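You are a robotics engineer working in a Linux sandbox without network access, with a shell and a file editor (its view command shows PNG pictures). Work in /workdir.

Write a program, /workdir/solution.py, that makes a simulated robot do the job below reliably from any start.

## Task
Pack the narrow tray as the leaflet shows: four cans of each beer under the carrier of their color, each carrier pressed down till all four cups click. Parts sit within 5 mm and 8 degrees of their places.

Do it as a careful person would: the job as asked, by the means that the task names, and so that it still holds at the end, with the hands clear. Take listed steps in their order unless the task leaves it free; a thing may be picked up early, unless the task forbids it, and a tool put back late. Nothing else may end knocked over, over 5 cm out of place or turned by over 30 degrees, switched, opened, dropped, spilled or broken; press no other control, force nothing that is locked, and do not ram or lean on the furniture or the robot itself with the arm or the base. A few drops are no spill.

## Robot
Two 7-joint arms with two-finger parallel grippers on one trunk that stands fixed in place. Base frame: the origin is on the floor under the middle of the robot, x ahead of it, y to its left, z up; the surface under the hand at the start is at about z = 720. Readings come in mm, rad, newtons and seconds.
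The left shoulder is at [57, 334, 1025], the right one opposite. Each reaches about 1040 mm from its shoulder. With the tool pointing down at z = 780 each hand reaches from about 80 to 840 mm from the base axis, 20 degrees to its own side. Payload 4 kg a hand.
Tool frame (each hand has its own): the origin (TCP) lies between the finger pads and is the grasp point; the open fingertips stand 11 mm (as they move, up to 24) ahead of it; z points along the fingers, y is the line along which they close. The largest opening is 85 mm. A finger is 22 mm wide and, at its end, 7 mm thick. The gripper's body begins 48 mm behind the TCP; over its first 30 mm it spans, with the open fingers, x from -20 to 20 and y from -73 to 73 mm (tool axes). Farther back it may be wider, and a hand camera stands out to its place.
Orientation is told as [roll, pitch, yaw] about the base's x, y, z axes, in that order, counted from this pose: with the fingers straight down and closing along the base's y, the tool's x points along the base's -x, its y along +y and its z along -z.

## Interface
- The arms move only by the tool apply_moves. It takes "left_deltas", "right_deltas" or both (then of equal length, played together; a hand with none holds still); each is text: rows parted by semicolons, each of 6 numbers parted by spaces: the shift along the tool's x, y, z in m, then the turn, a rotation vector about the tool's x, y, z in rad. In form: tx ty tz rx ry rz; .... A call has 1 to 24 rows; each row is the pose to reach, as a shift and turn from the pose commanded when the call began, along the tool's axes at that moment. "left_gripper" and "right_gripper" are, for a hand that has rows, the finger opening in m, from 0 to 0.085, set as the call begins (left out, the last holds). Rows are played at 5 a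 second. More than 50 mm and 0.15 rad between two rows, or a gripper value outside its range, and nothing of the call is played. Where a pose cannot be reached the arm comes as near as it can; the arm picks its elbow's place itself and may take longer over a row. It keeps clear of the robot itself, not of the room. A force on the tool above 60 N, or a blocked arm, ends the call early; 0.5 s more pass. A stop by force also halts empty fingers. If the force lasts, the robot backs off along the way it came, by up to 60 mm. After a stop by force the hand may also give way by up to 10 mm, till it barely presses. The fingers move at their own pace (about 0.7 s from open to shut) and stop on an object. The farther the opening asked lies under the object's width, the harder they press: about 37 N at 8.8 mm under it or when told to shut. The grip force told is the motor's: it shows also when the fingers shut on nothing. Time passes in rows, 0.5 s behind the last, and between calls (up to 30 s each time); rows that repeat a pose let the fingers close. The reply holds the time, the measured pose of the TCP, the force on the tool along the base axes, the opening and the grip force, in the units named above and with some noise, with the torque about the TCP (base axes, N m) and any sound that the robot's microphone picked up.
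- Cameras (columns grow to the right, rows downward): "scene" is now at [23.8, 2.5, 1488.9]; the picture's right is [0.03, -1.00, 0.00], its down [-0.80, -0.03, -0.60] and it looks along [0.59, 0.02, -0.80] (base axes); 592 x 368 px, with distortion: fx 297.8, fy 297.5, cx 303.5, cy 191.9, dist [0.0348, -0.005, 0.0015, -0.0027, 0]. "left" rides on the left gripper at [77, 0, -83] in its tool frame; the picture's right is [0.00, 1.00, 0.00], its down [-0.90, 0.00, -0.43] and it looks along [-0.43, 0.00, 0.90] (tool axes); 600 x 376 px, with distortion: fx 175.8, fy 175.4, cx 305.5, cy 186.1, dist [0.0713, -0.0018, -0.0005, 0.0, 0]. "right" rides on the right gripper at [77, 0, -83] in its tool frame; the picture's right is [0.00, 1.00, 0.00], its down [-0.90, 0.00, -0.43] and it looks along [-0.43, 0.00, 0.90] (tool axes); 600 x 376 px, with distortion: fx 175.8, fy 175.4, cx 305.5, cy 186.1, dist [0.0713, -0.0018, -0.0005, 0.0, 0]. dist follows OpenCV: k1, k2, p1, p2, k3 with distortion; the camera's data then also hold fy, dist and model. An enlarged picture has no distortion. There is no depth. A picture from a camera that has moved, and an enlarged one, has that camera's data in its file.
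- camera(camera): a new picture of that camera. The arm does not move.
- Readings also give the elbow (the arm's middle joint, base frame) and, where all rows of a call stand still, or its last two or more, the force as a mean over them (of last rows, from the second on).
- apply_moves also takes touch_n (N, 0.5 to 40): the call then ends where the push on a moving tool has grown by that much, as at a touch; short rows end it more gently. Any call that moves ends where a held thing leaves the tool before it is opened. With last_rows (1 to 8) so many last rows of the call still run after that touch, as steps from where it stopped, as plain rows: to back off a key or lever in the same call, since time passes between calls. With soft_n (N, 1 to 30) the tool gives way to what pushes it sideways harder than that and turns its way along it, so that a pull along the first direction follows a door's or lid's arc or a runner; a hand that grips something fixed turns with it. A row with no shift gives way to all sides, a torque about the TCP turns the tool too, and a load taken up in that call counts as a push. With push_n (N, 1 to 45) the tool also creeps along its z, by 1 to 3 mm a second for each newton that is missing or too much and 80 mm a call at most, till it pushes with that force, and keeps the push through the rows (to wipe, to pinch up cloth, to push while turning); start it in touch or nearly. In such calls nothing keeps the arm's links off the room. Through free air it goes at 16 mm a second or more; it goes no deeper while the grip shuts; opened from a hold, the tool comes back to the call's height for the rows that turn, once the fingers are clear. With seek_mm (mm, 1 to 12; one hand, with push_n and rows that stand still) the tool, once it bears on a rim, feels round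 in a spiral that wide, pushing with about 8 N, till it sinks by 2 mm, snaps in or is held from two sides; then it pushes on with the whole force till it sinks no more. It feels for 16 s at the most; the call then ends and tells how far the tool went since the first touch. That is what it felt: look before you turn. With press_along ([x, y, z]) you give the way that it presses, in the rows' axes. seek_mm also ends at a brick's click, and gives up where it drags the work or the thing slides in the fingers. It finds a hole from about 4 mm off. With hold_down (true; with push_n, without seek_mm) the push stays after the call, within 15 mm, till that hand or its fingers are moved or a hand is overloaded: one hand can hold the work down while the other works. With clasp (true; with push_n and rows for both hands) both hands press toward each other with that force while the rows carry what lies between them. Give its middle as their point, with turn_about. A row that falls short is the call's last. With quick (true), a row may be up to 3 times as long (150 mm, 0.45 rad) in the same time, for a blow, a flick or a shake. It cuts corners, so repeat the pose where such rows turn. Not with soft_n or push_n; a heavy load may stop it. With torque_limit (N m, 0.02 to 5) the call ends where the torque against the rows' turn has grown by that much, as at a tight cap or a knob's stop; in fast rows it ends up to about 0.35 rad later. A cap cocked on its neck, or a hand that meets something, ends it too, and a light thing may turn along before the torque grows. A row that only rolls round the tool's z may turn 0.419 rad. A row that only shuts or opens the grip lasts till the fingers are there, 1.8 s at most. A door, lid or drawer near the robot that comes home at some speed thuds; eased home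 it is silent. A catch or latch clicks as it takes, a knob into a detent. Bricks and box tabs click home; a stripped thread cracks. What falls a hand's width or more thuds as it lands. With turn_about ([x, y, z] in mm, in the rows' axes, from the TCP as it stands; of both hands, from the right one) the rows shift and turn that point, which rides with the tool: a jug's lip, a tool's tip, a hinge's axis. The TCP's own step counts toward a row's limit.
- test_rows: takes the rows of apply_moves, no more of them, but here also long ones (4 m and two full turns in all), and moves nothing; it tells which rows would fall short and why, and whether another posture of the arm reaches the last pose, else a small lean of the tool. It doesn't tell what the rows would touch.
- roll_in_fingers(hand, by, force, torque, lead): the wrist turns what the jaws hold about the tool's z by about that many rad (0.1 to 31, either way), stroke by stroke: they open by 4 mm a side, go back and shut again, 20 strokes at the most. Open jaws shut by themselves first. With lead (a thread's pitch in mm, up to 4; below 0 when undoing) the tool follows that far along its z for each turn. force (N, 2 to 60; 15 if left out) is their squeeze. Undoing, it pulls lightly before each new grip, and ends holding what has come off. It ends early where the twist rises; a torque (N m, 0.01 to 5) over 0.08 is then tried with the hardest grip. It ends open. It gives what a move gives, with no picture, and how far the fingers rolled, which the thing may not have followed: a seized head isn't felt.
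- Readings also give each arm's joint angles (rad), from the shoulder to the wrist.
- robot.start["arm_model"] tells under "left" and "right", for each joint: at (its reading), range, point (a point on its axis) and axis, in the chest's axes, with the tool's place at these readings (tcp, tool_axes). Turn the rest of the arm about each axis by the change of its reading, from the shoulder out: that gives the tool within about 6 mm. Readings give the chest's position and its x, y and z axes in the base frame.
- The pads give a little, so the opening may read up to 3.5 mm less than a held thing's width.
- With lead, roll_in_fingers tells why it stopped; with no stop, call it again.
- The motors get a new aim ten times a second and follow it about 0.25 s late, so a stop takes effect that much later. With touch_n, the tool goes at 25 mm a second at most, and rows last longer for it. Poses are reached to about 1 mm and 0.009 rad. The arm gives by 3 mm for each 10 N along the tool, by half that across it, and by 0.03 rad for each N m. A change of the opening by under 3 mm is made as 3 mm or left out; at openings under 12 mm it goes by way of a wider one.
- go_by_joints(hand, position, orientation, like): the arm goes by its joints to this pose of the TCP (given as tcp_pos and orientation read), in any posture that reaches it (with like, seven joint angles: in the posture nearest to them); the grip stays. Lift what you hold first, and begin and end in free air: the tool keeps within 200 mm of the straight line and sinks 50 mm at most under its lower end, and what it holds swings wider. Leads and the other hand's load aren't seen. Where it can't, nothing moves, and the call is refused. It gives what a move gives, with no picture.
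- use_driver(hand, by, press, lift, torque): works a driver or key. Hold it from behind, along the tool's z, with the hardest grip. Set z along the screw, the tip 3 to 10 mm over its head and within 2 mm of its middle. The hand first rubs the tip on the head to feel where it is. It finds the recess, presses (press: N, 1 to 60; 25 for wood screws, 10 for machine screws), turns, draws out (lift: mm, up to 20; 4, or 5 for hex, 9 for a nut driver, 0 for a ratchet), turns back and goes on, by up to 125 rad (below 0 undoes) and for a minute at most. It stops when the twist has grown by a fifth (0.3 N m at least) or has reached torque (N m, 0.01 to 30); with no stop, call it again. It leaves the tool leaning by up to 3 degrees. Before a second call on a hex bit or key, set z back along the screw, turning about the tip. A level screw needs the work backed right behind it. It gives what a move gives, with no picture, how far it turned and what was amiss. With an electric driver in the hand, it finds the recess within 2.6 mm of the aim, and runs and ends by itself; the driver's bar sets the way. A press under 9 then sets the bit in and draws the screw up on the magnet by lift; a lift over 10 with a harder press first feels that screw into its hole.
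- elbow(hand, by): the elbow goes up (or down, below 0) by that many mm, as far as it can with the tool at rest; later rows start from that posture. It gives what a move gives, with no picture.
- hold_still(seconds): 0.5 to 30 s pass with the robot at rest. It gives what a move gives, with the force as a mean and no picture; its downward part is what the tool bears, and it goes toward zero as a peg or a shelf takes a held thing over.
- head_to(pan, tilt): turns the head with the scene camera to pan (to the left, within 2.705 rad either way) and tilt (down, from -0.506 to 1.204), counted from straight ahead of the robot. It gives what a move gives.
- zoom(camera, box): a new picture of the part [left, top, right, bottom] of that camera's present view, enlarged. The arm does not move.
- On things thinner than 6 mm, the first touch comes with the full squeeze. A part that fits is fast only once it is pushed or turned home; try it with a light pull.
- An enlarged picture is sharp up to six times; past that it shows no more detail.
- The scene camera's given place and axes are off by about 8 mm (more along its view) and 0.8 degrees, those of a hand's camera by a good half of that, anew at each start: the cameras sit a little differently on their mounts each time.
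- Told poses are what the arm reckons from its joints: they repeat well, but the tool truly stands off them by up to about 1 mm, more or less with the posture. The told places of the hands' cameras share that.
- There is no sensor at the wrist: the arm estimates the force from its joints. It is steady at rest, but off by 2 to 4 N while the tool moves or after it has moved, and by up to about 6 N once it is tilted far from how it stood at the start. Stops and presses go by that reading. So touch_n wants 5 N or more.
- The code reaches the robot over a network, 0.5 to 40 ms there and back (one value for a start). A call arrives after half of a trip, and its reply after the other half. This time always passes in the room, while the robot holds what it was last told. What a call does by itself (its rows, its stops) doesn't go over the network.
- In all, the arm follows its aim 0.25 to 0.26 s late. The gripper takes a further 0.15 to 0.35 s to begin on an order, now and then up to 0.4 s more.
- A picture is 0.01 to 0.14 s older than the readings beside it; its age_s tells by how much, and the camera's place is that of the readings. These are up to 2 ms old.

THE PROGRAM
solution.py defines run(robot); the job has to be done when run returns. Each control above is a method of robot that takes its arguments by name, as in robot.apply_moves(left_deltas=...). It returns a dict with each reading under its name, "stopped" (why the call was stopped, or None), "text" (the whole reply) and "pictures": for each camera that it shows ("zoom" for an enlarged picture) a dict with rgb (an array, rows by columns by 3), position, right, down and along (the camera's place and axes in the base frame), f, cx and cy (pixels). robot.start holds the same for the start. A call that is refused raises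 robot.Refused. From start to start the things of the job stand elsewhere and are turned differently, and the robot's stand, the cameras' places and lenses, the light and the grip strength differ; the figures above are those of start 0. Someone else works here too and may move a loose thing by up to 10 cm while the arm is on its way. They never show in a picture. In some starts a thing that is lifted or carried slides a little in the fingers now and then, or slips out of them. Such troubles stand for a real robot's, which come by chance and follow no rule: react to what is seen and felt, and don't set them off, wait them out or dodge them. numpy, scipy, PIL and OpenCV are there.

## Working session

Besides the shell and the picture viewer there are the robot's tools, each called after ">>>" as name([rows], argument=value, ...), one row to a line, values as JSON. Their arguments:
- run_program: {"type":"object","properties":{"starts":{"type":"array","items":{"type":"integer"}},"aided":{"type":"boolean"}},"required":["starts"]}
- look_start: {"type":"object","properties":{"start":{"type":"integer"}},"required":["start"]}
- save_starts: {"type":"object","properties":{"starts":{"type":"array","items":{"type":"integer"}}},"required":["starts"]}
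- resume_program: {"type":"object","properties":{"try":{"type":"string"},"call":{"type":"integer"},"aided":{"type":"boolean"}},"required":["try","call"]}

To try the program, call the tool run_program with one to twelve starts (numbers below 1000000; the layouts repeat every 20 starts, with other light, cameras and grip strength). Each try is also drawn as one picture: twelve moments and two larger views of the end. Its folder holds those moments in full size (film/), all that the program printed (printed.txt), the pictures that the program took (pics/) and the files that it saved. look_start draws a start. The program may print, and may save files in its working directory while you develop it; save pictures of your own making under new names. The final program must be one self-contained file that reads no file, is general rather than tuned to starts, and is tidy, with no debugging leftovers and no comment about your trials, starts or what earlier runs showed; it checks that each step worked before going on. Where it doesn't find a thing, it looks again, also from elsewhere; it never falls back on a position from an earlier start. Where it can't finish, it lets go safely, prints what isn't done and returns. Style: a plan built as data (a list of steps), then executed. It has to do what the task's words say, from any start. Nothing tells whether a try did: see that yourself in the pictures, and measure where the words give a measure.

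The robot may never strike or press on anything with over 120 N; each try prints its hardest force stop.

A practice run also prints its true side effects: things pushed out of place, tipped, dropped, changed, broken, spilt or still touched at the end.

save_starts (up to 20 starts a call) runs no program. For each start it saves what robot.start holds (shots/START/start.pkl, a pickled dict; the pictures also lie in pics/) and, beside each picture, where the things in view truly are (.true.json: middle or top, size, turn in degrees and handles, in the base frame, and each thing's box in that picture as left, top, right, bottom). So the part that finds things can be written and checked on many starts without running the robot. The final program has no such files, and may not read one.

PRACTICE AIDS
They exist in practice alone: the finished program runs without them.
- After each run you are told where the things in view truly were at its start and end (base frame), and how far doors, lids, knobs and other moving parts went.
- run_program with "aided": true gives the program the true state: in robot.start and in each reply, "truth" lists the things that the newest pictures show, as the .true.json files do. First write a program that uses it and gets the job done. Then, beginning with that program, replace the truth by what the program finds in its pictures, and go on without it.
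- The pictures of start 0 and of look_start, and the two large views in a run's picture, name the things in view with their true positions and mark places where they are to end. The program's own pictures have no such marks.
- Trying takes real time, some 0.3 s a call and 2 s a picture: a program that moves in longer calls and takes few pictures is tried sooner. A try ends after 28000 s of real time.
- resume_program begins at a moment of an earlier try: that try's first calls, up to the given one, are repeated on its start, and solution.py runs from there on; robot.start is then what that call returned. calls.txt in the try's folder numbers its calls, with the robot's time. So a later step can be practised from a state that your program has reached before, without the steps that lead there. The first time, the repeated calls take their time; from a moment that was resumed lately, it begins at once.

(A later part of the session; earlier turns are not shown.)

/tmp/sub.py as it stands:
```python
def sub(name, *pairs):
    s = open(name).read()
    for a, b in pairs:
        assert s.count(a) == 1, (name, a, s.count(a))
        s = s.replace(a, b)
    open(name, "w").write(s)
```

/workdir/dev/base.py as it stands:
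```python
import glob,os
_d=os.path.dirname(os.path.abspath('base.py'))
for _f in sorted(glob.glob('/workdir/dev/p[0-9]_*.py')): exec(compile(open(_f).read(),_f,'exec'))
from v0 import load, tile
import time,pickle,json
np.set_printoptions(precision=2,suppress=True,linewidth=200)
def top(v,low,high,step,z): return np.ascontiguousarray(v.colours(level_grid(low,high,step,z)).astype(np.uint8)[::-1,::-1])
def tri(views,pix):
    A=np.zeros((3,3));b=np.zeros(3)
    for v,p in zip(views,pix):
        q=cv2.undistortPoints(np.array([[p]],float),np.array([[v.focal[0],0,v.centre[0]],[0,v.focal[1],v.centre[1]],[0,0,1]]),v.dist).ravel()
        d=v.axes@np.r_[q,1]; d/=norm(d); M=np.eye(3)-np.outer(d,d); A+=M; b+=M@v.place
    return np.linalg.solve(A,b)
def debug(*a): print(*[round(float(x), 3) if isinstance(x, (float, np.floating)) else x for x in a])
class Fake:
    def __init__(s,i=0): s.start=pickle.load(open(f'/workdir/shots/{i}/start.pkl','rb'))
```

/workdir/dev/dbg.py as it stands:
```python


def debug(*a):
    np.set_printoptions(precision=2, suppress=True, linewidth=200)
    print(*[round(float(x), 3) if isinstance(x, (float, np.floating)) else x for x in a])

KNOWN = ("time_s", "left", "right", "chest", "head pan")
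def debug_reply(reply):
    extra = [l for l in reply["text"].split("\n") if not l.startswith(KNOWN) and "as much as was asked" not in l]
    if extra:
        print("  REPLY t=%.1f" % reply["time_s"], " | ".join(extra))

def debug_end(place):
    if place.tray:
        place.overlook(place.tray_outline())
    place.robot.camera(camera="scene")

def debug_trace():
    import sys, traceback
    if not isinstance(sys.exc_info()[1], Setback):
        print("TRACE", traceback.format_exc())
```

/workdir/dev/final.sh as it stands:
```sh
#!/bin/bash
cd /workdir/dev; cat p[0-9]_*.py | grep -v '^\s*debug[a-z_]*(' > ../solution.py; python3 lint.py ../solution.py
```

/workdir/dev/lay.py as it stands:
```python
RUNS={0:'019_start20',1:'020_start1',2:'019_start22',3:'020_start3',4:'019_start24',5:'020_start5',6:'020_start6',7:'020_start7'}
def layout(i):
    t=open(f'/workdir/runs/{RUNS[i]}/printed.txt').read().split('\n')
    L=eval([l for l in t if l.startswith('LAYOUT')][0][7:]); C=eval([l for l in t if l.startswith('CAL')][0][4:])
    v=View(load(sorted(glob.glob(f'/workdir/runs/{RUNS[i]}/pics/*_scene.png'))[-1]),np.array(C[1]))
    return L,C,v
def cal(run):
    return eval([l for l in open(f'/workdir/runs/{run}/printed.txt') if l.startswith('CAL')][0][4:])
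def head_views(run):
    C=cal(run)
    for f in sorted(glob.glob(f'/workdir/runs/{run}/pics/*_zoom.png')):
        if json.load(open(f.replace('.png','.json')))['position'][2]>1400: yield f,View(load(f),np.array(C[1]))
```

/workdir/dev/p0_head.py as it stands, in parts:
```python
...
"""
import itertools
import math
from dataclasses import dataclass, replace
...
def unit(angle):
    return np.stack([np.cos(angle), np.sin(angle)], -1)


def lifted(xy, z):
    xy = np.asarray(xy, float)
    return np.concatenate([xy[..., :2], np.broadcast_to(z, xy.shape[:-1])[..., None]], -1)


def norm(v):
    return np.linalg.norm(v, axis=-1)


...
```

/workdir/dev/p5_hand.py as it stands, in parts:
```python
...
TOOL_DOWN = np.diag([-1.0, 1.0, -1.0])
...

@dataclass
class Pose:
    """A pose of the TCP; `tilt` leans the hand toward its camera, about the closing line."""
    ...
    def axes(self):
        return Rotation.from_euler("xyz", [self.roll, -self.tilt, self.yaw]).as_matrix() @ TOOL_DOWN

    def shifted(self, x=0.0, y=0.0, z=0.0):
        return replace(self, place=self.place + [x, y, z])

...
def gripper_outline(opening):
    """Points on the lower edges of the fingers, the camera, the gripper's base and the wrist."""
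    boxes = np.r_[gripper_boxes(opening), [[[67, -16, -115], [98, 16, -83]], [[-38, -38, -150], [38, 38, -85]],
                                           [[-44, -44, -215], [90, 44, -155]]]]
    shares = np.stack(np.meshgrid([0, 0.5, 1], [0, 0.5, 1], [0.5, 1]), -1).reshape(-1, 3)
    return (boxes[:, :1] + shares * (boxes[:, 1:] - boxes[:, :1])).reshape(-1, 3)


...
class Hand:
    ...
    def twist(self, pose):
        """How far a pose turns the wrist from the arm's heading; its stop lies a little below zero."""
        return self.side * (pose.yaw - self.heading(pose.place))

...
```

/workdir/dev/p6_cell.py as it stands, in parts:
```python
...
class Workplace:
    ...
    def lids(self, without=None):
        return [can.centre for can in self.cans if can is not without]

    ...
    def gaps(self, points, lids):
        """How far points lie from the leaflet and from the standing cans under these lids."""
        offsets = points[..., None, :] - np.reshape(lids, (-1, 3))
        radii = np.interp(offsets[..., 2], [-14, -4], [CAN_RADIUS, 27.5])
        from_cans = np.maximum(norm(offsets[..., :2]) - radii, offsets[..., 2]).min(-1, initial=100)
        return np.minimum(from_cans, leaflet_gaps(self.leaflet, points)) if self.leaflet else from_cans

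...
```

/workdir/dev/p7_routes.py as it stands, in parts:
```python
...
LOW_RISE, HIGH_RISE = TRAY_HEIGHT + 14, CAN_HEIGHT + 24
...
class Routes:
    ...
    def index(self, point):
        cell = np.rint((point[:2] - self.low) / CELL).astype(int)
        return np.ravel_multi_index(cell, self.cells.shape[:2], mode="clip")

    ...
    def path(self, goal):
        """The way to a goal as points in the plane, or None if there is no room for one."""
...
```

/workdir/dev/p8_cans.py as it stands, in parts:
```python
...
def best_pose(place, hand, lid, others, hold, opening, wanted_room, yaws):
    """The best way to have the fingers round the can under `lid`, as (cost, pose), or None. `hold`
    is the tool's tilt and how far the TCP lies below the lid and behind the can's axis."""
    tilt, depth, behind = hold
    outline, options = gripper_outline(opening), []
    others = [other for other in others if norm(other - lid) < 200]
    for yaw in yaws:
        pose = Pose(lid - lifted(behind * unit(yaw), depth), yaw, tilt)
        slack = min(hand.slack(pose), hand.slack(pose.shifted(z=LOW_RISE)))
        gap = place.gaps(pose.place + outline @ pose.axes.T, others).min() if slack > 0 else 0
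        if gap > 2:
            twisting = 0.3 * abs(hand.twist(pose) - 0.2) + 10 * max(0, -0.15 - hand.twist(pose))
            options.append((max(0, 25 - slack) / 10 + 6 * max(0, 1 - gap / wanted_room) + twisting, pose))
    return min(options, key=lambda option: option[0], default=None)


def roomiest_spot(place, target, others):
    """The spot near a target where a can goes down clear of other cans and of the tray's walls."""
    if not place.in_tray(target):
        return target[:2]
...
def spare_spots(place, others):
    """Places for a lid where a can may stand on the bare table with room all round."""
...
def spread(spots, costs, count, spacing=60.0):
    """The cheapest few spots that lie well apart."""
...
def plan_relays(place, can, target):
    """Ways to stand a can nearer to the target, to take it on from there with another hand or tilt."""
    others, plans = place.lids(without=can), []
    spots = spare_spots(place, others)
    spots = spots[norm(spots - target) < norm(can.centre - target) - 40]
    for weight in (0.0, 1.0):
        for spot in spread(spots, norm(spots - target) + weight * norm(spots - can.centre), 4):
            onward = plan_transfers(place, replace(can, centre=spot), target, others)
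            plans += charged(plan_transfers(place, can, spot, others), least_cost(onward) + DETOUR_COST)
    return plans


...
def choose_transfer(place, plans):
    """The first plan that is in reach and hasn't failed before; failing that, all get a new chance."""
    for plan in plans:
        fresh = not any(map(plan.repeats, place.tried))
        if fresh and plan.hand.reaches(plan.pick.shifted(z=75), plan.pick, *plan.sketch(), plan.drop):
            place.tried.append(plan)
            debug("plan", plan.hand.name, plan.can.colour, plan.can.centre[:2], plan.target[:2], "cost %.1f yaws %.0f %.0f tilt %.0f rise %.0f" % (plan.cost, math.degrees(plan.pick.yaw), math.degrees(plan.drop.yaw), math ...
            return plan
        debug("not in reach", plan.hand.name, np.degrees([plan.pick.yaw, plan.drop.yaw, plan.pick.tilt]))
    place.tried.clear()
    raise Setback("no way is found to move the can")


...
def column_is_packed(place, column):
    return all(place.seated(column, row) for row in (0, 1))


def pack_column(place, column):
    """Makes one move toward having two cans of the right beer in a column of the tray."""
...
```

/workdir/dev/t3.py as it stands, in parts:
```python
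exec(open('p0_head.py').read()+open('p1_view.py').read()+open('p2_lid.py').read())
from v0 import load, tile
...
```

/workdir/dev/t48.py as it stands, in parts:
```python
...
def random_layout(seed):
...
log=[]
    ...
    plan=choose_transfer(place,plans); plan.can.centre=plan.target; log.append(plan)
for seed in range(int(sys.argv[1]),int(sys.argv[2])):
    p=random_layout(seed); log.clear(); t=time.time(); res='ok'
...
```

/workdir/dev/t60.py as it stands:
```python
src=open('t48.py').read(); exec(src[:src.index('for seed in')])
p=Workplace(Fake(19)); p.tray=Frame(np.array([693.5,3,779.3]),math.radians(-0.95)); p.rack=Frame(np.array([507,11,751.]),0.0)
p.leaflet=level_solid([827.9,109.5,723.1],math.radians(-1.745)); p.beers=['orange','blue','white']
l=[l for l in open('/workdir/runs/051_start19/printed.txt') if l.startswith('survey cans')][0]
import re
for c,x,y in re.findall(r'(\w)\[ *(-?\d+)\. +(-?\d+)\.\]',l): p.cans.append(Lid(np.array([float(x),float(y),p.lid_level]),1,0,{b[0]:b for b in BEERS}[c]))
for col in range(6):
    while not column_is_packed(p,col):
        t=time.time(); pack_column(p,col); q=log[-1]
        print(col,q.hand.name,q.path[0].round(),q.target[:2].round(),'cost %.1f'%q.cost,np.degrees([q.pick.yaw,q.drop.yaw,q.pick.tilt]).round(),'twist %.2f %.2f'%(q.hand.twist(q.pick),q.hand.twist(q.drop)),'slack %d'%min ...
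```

```bash
cd /workdir/dev && cat > /tmp/ed.py <<'EOF'
exec(open('/tmp/sub.py').read())
sub("p8_cans.py",
    ('''    """Ways to stand a can nearer to the target, to take it on from there with another hand or tilt."""
    others, plans = place.lids(without=can), []
    spots = spare_spots(place, others)
    spots = spots[norm(spots - target) < norm(can.centre - target) - 40]
    for weight in (0.0, 1.0):
        for spot in spread(spots, norm(spots - target) + weight * norm(spots - can.centre), 4):
''', '''    """Ways to stand a can nearer to the target or to both arms, to take it on from there with another
    hand or tilt."""
    others, plans = place.lids(without=can), []
    spots = spare_spots(place, others)

    def gains(*points):
        far = np.max([norm(np.r_[[can.centre], spots] - point) for point in points], 0)
        return np.where(far[1:] < far[0] - 40, far[1:], np.inf)

    for costs in (gains(target), gains(target) + norm(spots - can.centre), gains(*(h.shoulder for h in place.hands))):
        for spot in spread(spots, costs, 3):
'''))
sub("p8_cans.py", ("    def gains(*points):\n        far", "    def nearing(*points):\n        far"),
    ("    for costs in (gains(target), gains(target) + norm(spots - can.centre), gains(*(h.shoulder for h in place.hands))):\n",
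     "    to_target, to_arms = nearing(target), nearing(*(hand.shoulder for hand in place.hands))\n    for costs in (to_target, to_target + norm(spots - can.centre), to_arms):\n"))
EOF
python3 /tmp/ed.py && ./final.sh; sed -i "s/'slack %d'%min(map(q.hand.slack,\[q.pick,\*q.sketch(),q.drop\]))/'slack %d'%min(map(q.hand.slack,[q.pick,q.drop]))/" t60.py; export OMP_NUM_THREADS=1; python3 t60.py; (timeout 500 python3 t48.py 0 12 > /tmp/a.txt 2>&1 &) ; timeout 420 python3 t48.py 12 24; cat /tmp/a.txt
```

```text
2082 lines; debug mentions 0
0 left [625. 285.] [730. 170.] cost 3.9 [ 7. -1.  8.] twist 0.20 0.22 slack 58 73.2 t 5.0
0 left [732. 428.] [663. 171.] cost 2.3 [22. -1.  8.] twist 0.24 0.25 slack 69 73.2 t 0.7
1 left [ 506. -282.] [729. 103.] cost 11.5 [-46.  44.  20.] twist 0.14 1.11 slack 43 73.2 t 4.2
1 right [ 626. -381.] [662. 104.] cost 5.8 [-8. 44. 14.] twist 0.07 -0.14 slack 42 73.2 t 0.5
2 left [622. 448.] [728.  36.] cost 11.1 [ 44. 112. -20.] twist 0.57 2.36 slack 42 73.2 t 4.6
2 left [524. 302.] [661.  37.] cost 5.1 [ 7. 44.  0.] twist 0.18 1.23 slack 34 73.2 t 0.6
3 right [ 726. -281.] [726. -31.] cost 8.1 [ -91. -128.  -14.] twist 1.67 2.67 slack 43 73.2 t 4.3
3 right [ 502. -382.] [659. -30.] cost 4.1 [-16. -46.   0.] twist 0.17 1.27 slack 34 73.2 t 0.6
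4 left [476. 421.] [658. -97.] cost 66.9 [ 22. 119. -14.] twist 0.17 2.70 slack 37 73.2 t 3.9
4 left [735. 293.] [ 472. -284.] cost 22.2 [  7. -53.  14.] twist 0.18 0.05 slack 41 73.2 t 8.0
4 right [ 624. -266.] [725. -98.] cost 7.6 [  -1. -136.   -8.] twist 0.14 2.71 slack 40 73.2 t 0.4
5 right [ 732. -397.] [ 724. -165.] cost 5.5 [-113. -113.   -8.] twist 1.89 2.23 slack 45 73.2 t 4.3
5 right [ 472. -284.] [ 657. -164.] cost 2.5 [ -1. -46.   0.] twist 0.14 1.08 slack 84 73.2 t 0.5
12 ok tray [518.  89.] -10 moves 12 high 0 maxtilt 8 t 48
13 ok tray [683.  71.] 2 moves 14 high 0 maxtilt 20 t 122
14 ok tray [674. -28.] 2 moves 13 high 0 maxtilt 20 t 40
15 ok tray [637.  63.] -1 moves 12 high 0 maxtilt 20 t 38
16 ok tray [603. -14.] -3 moves 13 high 0 maxtilt 8 t 135
17 ok tray [678. -68.] 0 moves 12 high 0 maxtilt 8 t 31
0 ok tray [622. -46.] -4 moves 12 high 0 maxtilt 8 t 40
1 ok tray [588.  90.] -3 moves 12 high 0 maxtilt 20 t 41
2 ok tray [521. -40.] 3 moves 12 high 0 maxtilt 8 t 46
3 ok tray [473. -53.] 2 moves 12 high 0 maxtilt 0 t 48
```

```bash
cd /workdir/dev; pkill -f t48.py; export OMP_NUM_THREADS=1; cat > t61.py <<'EOF'
import sys,faulthandler; faulthandler.dump_traceback_later(100,exit=True)
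src=open('t48.py').read(); exec(src[:src.index('for seed in')])
t=time.time(); p=random_layout(int(sys.argv[1])); print('layout',time.time()-t,p.tray,flush=True)
for col in range(6):
    while not column_is_packed(p,col):
        t=time.time(); pack_column(p,col); q=log[-1]
        print(col,q.hand.name,q.path[0].round(),q.target[:2].round(),'cost %.1f'%q.cost,np.degrees([q.pick.yaw,q.drop.yaw,q.pick.tilt]).round(),q.rise,'t %.1f'%(time.time()-t),flush=True)
EOF
(python3 t61.py 4 > /tmp/a.txt 2>&1 &); python3 t61.py 18 2>&1 | tail -20; sleep 2; tail -20 /tmp/a.txt
```

```text
layout 0.005640983581542969 Frame(centre=array([557.81,  43.48, 779.2 ]), yaw=-0.23305037015879046)
0 left [376. 366.] [629. 199.] cost 2.8 [17.  2.  0.] 73.2 t 6.1
0 left [331. 492.] [564. 214.] cost 1.8 [39.  2.  0.] 73.2 t 0.8
Timeout (0:01:40)!
Thread 0x00007f84702b4780 (most recent call first):
  File "/workdir/dev/p5_hand.py", line 25 in axes
  File "/workdir/dev/p5_hand.py", line 118 in slack
  File "/workdir/dev/p8_cans.py", line 73 in best_pose
  File "/workdir/dev/p8_cans.py", line 106 in plan_transfers
  File "/workdir/dev/p8_cans.py", line 173 in plan_relays
  File "/workdir/dev/p8_cans.py", line 193 in plan_column
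  File "/workdir/dev/p8_cans.py", line 199 in choose_transfer
  File "<string>", line 23 in move_can
  File "/workdir/dev/p8_cans.py", line 327 in pack_column
  File "/workdir/dev/t61.py", line 6 in <module>
layout 0.010601043701171875 Frame(centre=array([704.63,   2.27, 779.2 ]), yaw=0.0664961656519868)
0 left [661. 349.] [592. 472.] cost 11.1 [11. 26.  0.] 73.2 t 43.5
0 left [687. 447.] [660. 167.] cost 2.8 [19. -4.  0.] 73.2 t 4.8
0 left [749. 279.] [727. 172.] cost 1.8 [ 4. -4.  8.] 73.2 t 0.5
1 left [ 536. -315.] [731. 105.] cost 11.6 [124. 101. -25.] 73.2 t 4.0
1 right [ 657. -317.] [665. 100.] cost 5.6 [-19.  49.  14.] 73.2 t 0.5
Timeout (0:01:40)!
Thread 0x00007fc62276b780 (most recent call first):
  File "/workdir/dev/p7_routes.py", line 44 in __init__
  File "__init__", line ??? in __init__
  <invalid frame>
```

```bash
cd /workdir/dev && cat > /tmp/ed.py <<'EOF'
exec(open('/tmp/sub.py').read())
sub("p0_head.py", ("import itertools\n", "import functools\nimport itertools\n"))
sub("p5_hand.py",
    ('''@dataclass
class Pose:''', '''@functools.lru_cache(maxsize=4096)
def tool_axes(yaw, tilt, roll):
    return Rotation.from_euler("xyz", [roll, -tilt, yaw]).as_matrix() @ TOOL_DOWN


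@dataclass
class Pose:'''),
    ('        return Rotation.from_euler("xyz", [self.roll, -self.tilt, self.yaw]).as_matrix() @ TOOL_DOWN\n',
     '        return tool_axes(self.yaw, self.tilt, self.roll)\n'))
sub("p8_cans.py",
    ('''    tilt, depth, behind = hold
    outline, options = gripper_outline(opening), []
    others = [other for other in others if norm(other - lid) < 200]
    for yaw in yaws:
        pose = Pose(lid - lifted(behind * unit(yaw), depth), yaw, tilt)
        slack = min(hand.slack(pose), hand.slack(pose.shifted(z=LOW_RISE)))
        gap = place.gaps(pose.place + outline @ pose.axes.T, others).min() if slack > 0 else 0
        if gap > 2:
            twisting = 0.3 * abs(hand.twist(pose) - 0.2) + 10 * max(0, -0.15 - hand.twist(pose))
            options.append((max(0, 25 - slack) / 10 + 6 * max(0, 1 - gap / wanted_room) + twisting, pose))
    return min(options, key=lambda option: option[0], default=None)
''', '''    tilt, depth, behind = hold
    outline, others, best = gripper_outline(opening), [other for other in others if norm(other - lid) < 200], None
    poses = [Pose(point, yaw, tilt) for point, yaw in zip(lid - lifted(behind * unit(yaws), depth), yaws)]
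    twists = np.array([hand.twist(pose) for pose in poses])
    strains = 0.3 * np.abs(twists - 0.2) + 10 * np.maximum(0, -0.15 - twists)
    for index in np.argsort(strains):
        pose, cost = poses[index], strains[index]
        if best and cost > best[0]:
            break
        slack = min(hand.slack(pose), hand.slack(pose.shifted(z=LOW_RISE)))
        gap = place.gaps(pose.place + outline @ pose.axes.T, others).min() if slack > 0 else 0
        cost += max(0, 25 - slack) / 10 + 6 * max(0, 1 - gap / wanted_room)
        if gap > 2 and (not best or cost < best[0]):
            best = cost, pose
    return best
'''))
EOF
python3 /tmp/ed.py && ./final.sh; export OMP_NUM_THREADS=1; python3 -m cProfile -s cumtime t60.py | head -50 | cut -c1-150
```

```text
2092 lines; debug mentions 0
0 left [625. 285.] [730. 170.] cost 3.9 [ 7. -1.  8.] twist 0.20 0.22 slack 58 73.2 t 1.9
0 left [732. 428.] [663. 171.] cost 2.3 [22. -1.  8.] twist 0.24 0.25 slack 69 73.2 t 0.3
1 left [ 506. -282.] [729. 103.] cost 11.5 [-46.  44.  20.] twist 0.14 1.11 slack 43 73.2 t 2.5
1 right [ 626. -381.] [662. 104.] cost 5.8 [-8. 44. 14.] twist 0.07 -0.14 slack 42 73.2 t 0.4
2 left [622. 448.] [728.  36.] cost 11.1 [ 44. 112. -20.] twist 0.57 2.36 slack 42 73.2 t 2.7
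2 left [524. 302.] [661.  37.] cost 5.1 [ 7. 44.  0.] twist 0.18 1.23 slack 34 73.2 t 0.4
3 right [ 726. -281.] [726. -31.] cost 8.1 [ -91. -128.  -14.] twist 1.67 2.67 slack 43 73.2 t 2.9
3 right [ 502. -382.] [659. -30.] cost 4.1 [-16. -46.   0.] twist 0.17 1.27 slack 34 73.2 t 0.5
4 left [476. 421.] [658. -97.] cost 66.9 [ 22. 119. -14.] twist 0.17 2.70 slack 37 73.2 t 2.9
4 left [735. 293.] [ 472. -284.] cost 22.2 [  7. -53.  14.] twist 0.18 0.05 slack 41 73.2 t 5.8
4 right [ 624. -266.] [725. -98.] cost 7.6 [  -1. -136.   -8.] twist 0.14 2.71 slack 40 73.2 t 0.3
5 right [ 732. -397.] [ 724. -165.] cost 5.5 [-113. -113.   -8.] twist 1.89 2.23 slack 45 73.2 t 2.7
5 right [ 472. -284.] [ 657. -164.] cost 2.5 [ -1. -46.   0.] twist 0.14 1.08 slack 84 73.2 t 0.4
         31282876 function calls (31261669 primitive calls) in 23.921 seconds

   Ordered by: cumulative time

   ncalls  tottime  percall  cumtime  percall filename:lineno(function)
    565/1    0.006    0.000   24.062   24.062 {built-in method builtins.exec}
        1    0.001    0.001   24.062   24.062 t60.py:1(<module>)
       13    0.001    0.000   23.654    1.820 p8_cans.py:322(pack_column)
       13    0.000    0.000   23.640    1.818 <string>:22(move_can)
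       13    0.000    0.000   23.640    1.818 p8_cans.py:201(choose_transfer)
       26    0.028    0.001   23.633    0.909 p8_cans.py:181(plan_column)
       74    0.064    0.001   23.594    0.319 p8_cans.py:94(plan_transfers)
    11210    1.551    0.000   21.474    0.002 p8_cans.py:65(best_pose)
    61845    0.964    0.000    7.662    0.000 p6_cell.py:95(gaps)
   784123    2.138    0.000    7.501    0.000 p5_hand.py:121(slack)
  1033916    0.647    0.000    6.686    0.000 p0_head.py:42(norm)
  1033916    3.209    0.000    5.942    0.000 _linalg.py:2623(norm)
        1    0.006    0.006    5.125    5.125 p8_cans.py:163(plan_relays)
    61920    0.493    0.000    3.915    0.000 p4_b_leaflet.py:20(leaflet_gaps)
  1221960    3.544    0.000    3.544    0.000 {method 'reduce' of 'numpy.ufunc' objects}
    61920    0.674    0.000    2.229    0.000 numeric.py:1556(cross)
  1333582    0.429    0.000    1.957    0.000 p5_hand.py:117(twist)
   393402    0.438    0.000    1.794    0.000 p5_hand.py:32(shifted)
       74    0.477    0.006    1.793    0.024 p7_routes.py:27(__init__)
  1336982    0.928    0.000    1.533    0.000 p5_hand.py:114(heading)
   185760    0.363    0.000    1.381    0.000 numeric.py:1482(moveaxis)
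   393612    0.256    0.000    1.358    0.000 dataclasses.py:1629(replace)
    11210    0.149    0.000    1.043    0.000 p5_hand.py:55(gripper_outline)
       74    0.002    0.000    0.943    0.013 __init__.py:1(<module>)
   393612    0.622    0.000    0.941    0.000 dataclasses.py:1648(_replace)
   371520    0.547    0.000    0.862    0.000 numeric.py:1420(normalize_axis_tuple)
    62583    0.027    0.000    0.816    0.000 {method 'max' of 'numpy.ndarray' objects}
    62583    0.017    0.000    0.789    0.000 _methods.py:41(_amax)
   124656    0.049    0.000    0.789    0.000 {method 'min' of 'numpy.ndarray' objects}
   124656    0.032    0.000    0.739    0.000 _methods.py:45(_amin)
      521    0.223    0.000    0.708    0.001 p7_routes.py:8(can_gaps)
  1336982    0.422    0.000    0.604    0.000 p0_head.py:51(bearing)
```

```bash
cd /workdir/dev && ls && cat build.sh final.sh && wc -l p*.py && ls /workdir/runs | tail -20
```

```text
base.py
build.sh
dbg.py
e1.py
e10.py
e11.py
e12.py
e13.py
e14.py
e15.py
e16.py
e17.py
e18.py
e19.py
e2.py
e20.py
e3.py
e4.py
e6.py
e7.py
e8.py
e9.py
final.sh
lay.py
lib0.py
lint.py
m1.py
mount0.pkl
mount0_old.pkl
old
p0_head.py
p1_view.py
p2_lid.py
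p3_tray.py
p4_a_solid.py
p4_b_leaflet.py
p4_carrier.py
p4_fallen.py
p5_hand.py
p6_cell.py
p7_routes.py
p8_cans.py
p8_lying.py
p9_carriers.py
p9_plan.py
res.py
rig.py
sab.py
sab2.py
t1.py
t10.py
t11.py
t12.py
t13.py
t14.py
t15.py
t16.py
t17.py
t18.py
t19.py
t2.py
t20.py
t21.py
t22.py
t23.py
t24.py
t25.py
t26.py
t27.py
t28.py
t29.py
t3.py
t30.py
t31.py
t32.py
t33.py
t34.py
t35.py
t36.py
t37.py
t38.py
t39.py
t4.py
t40.py
t41.py
t42.py
t43.py
t44.py
t45.py
t46.py
t47.py
t48.py
t49.py
t5.py
t50.py
t51.py
t52.py
t53.py
t54.py
t55.py
t56.py
t57.py
t58.py
t59.py
t6.py
t60.py
t61.py
t7.py
t8.py
t9.py
v0.py
#!/bin/bash
cd /workdir/dev; cat p[0-9]_*.py dbg.py "$@" > ../solution.py; python3 -c "import ast;ast.parse(open('/workdir/solution.py').read())"
#!/bin/bash
cd /workdir/dev; cat p[0-9]_*.py | grep -v '^\s*debug[a-z_]*(' > ../solution.py; python3 lint.py ../solution.py
    81 p0_head.py
   187 p1_view.py
    81 p2_lid.py
    75 p3_tray.py
    74 p4_a_solid.py
    58 p4_b_leaflet.py
    51 p4_carrier.py
    81 p4_fallen.py
   247 p5_hand.py
   391 p6_cell.py
    66 p7_routes.py
   331 p8_cans.py
   134 p8_lying.py
   184 p9_carriers.py
    88 p9_plan.py
  2129 total
046_start87
047_start62
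048_start62
049_start10
049_start11
049_start12
049_start13
049_start8
049_start9
050_start14
050_start15
050_start16
050_start17
050_start18
050_start19
051_start10
051_start19
053_start19
054_start19
055_start19
```

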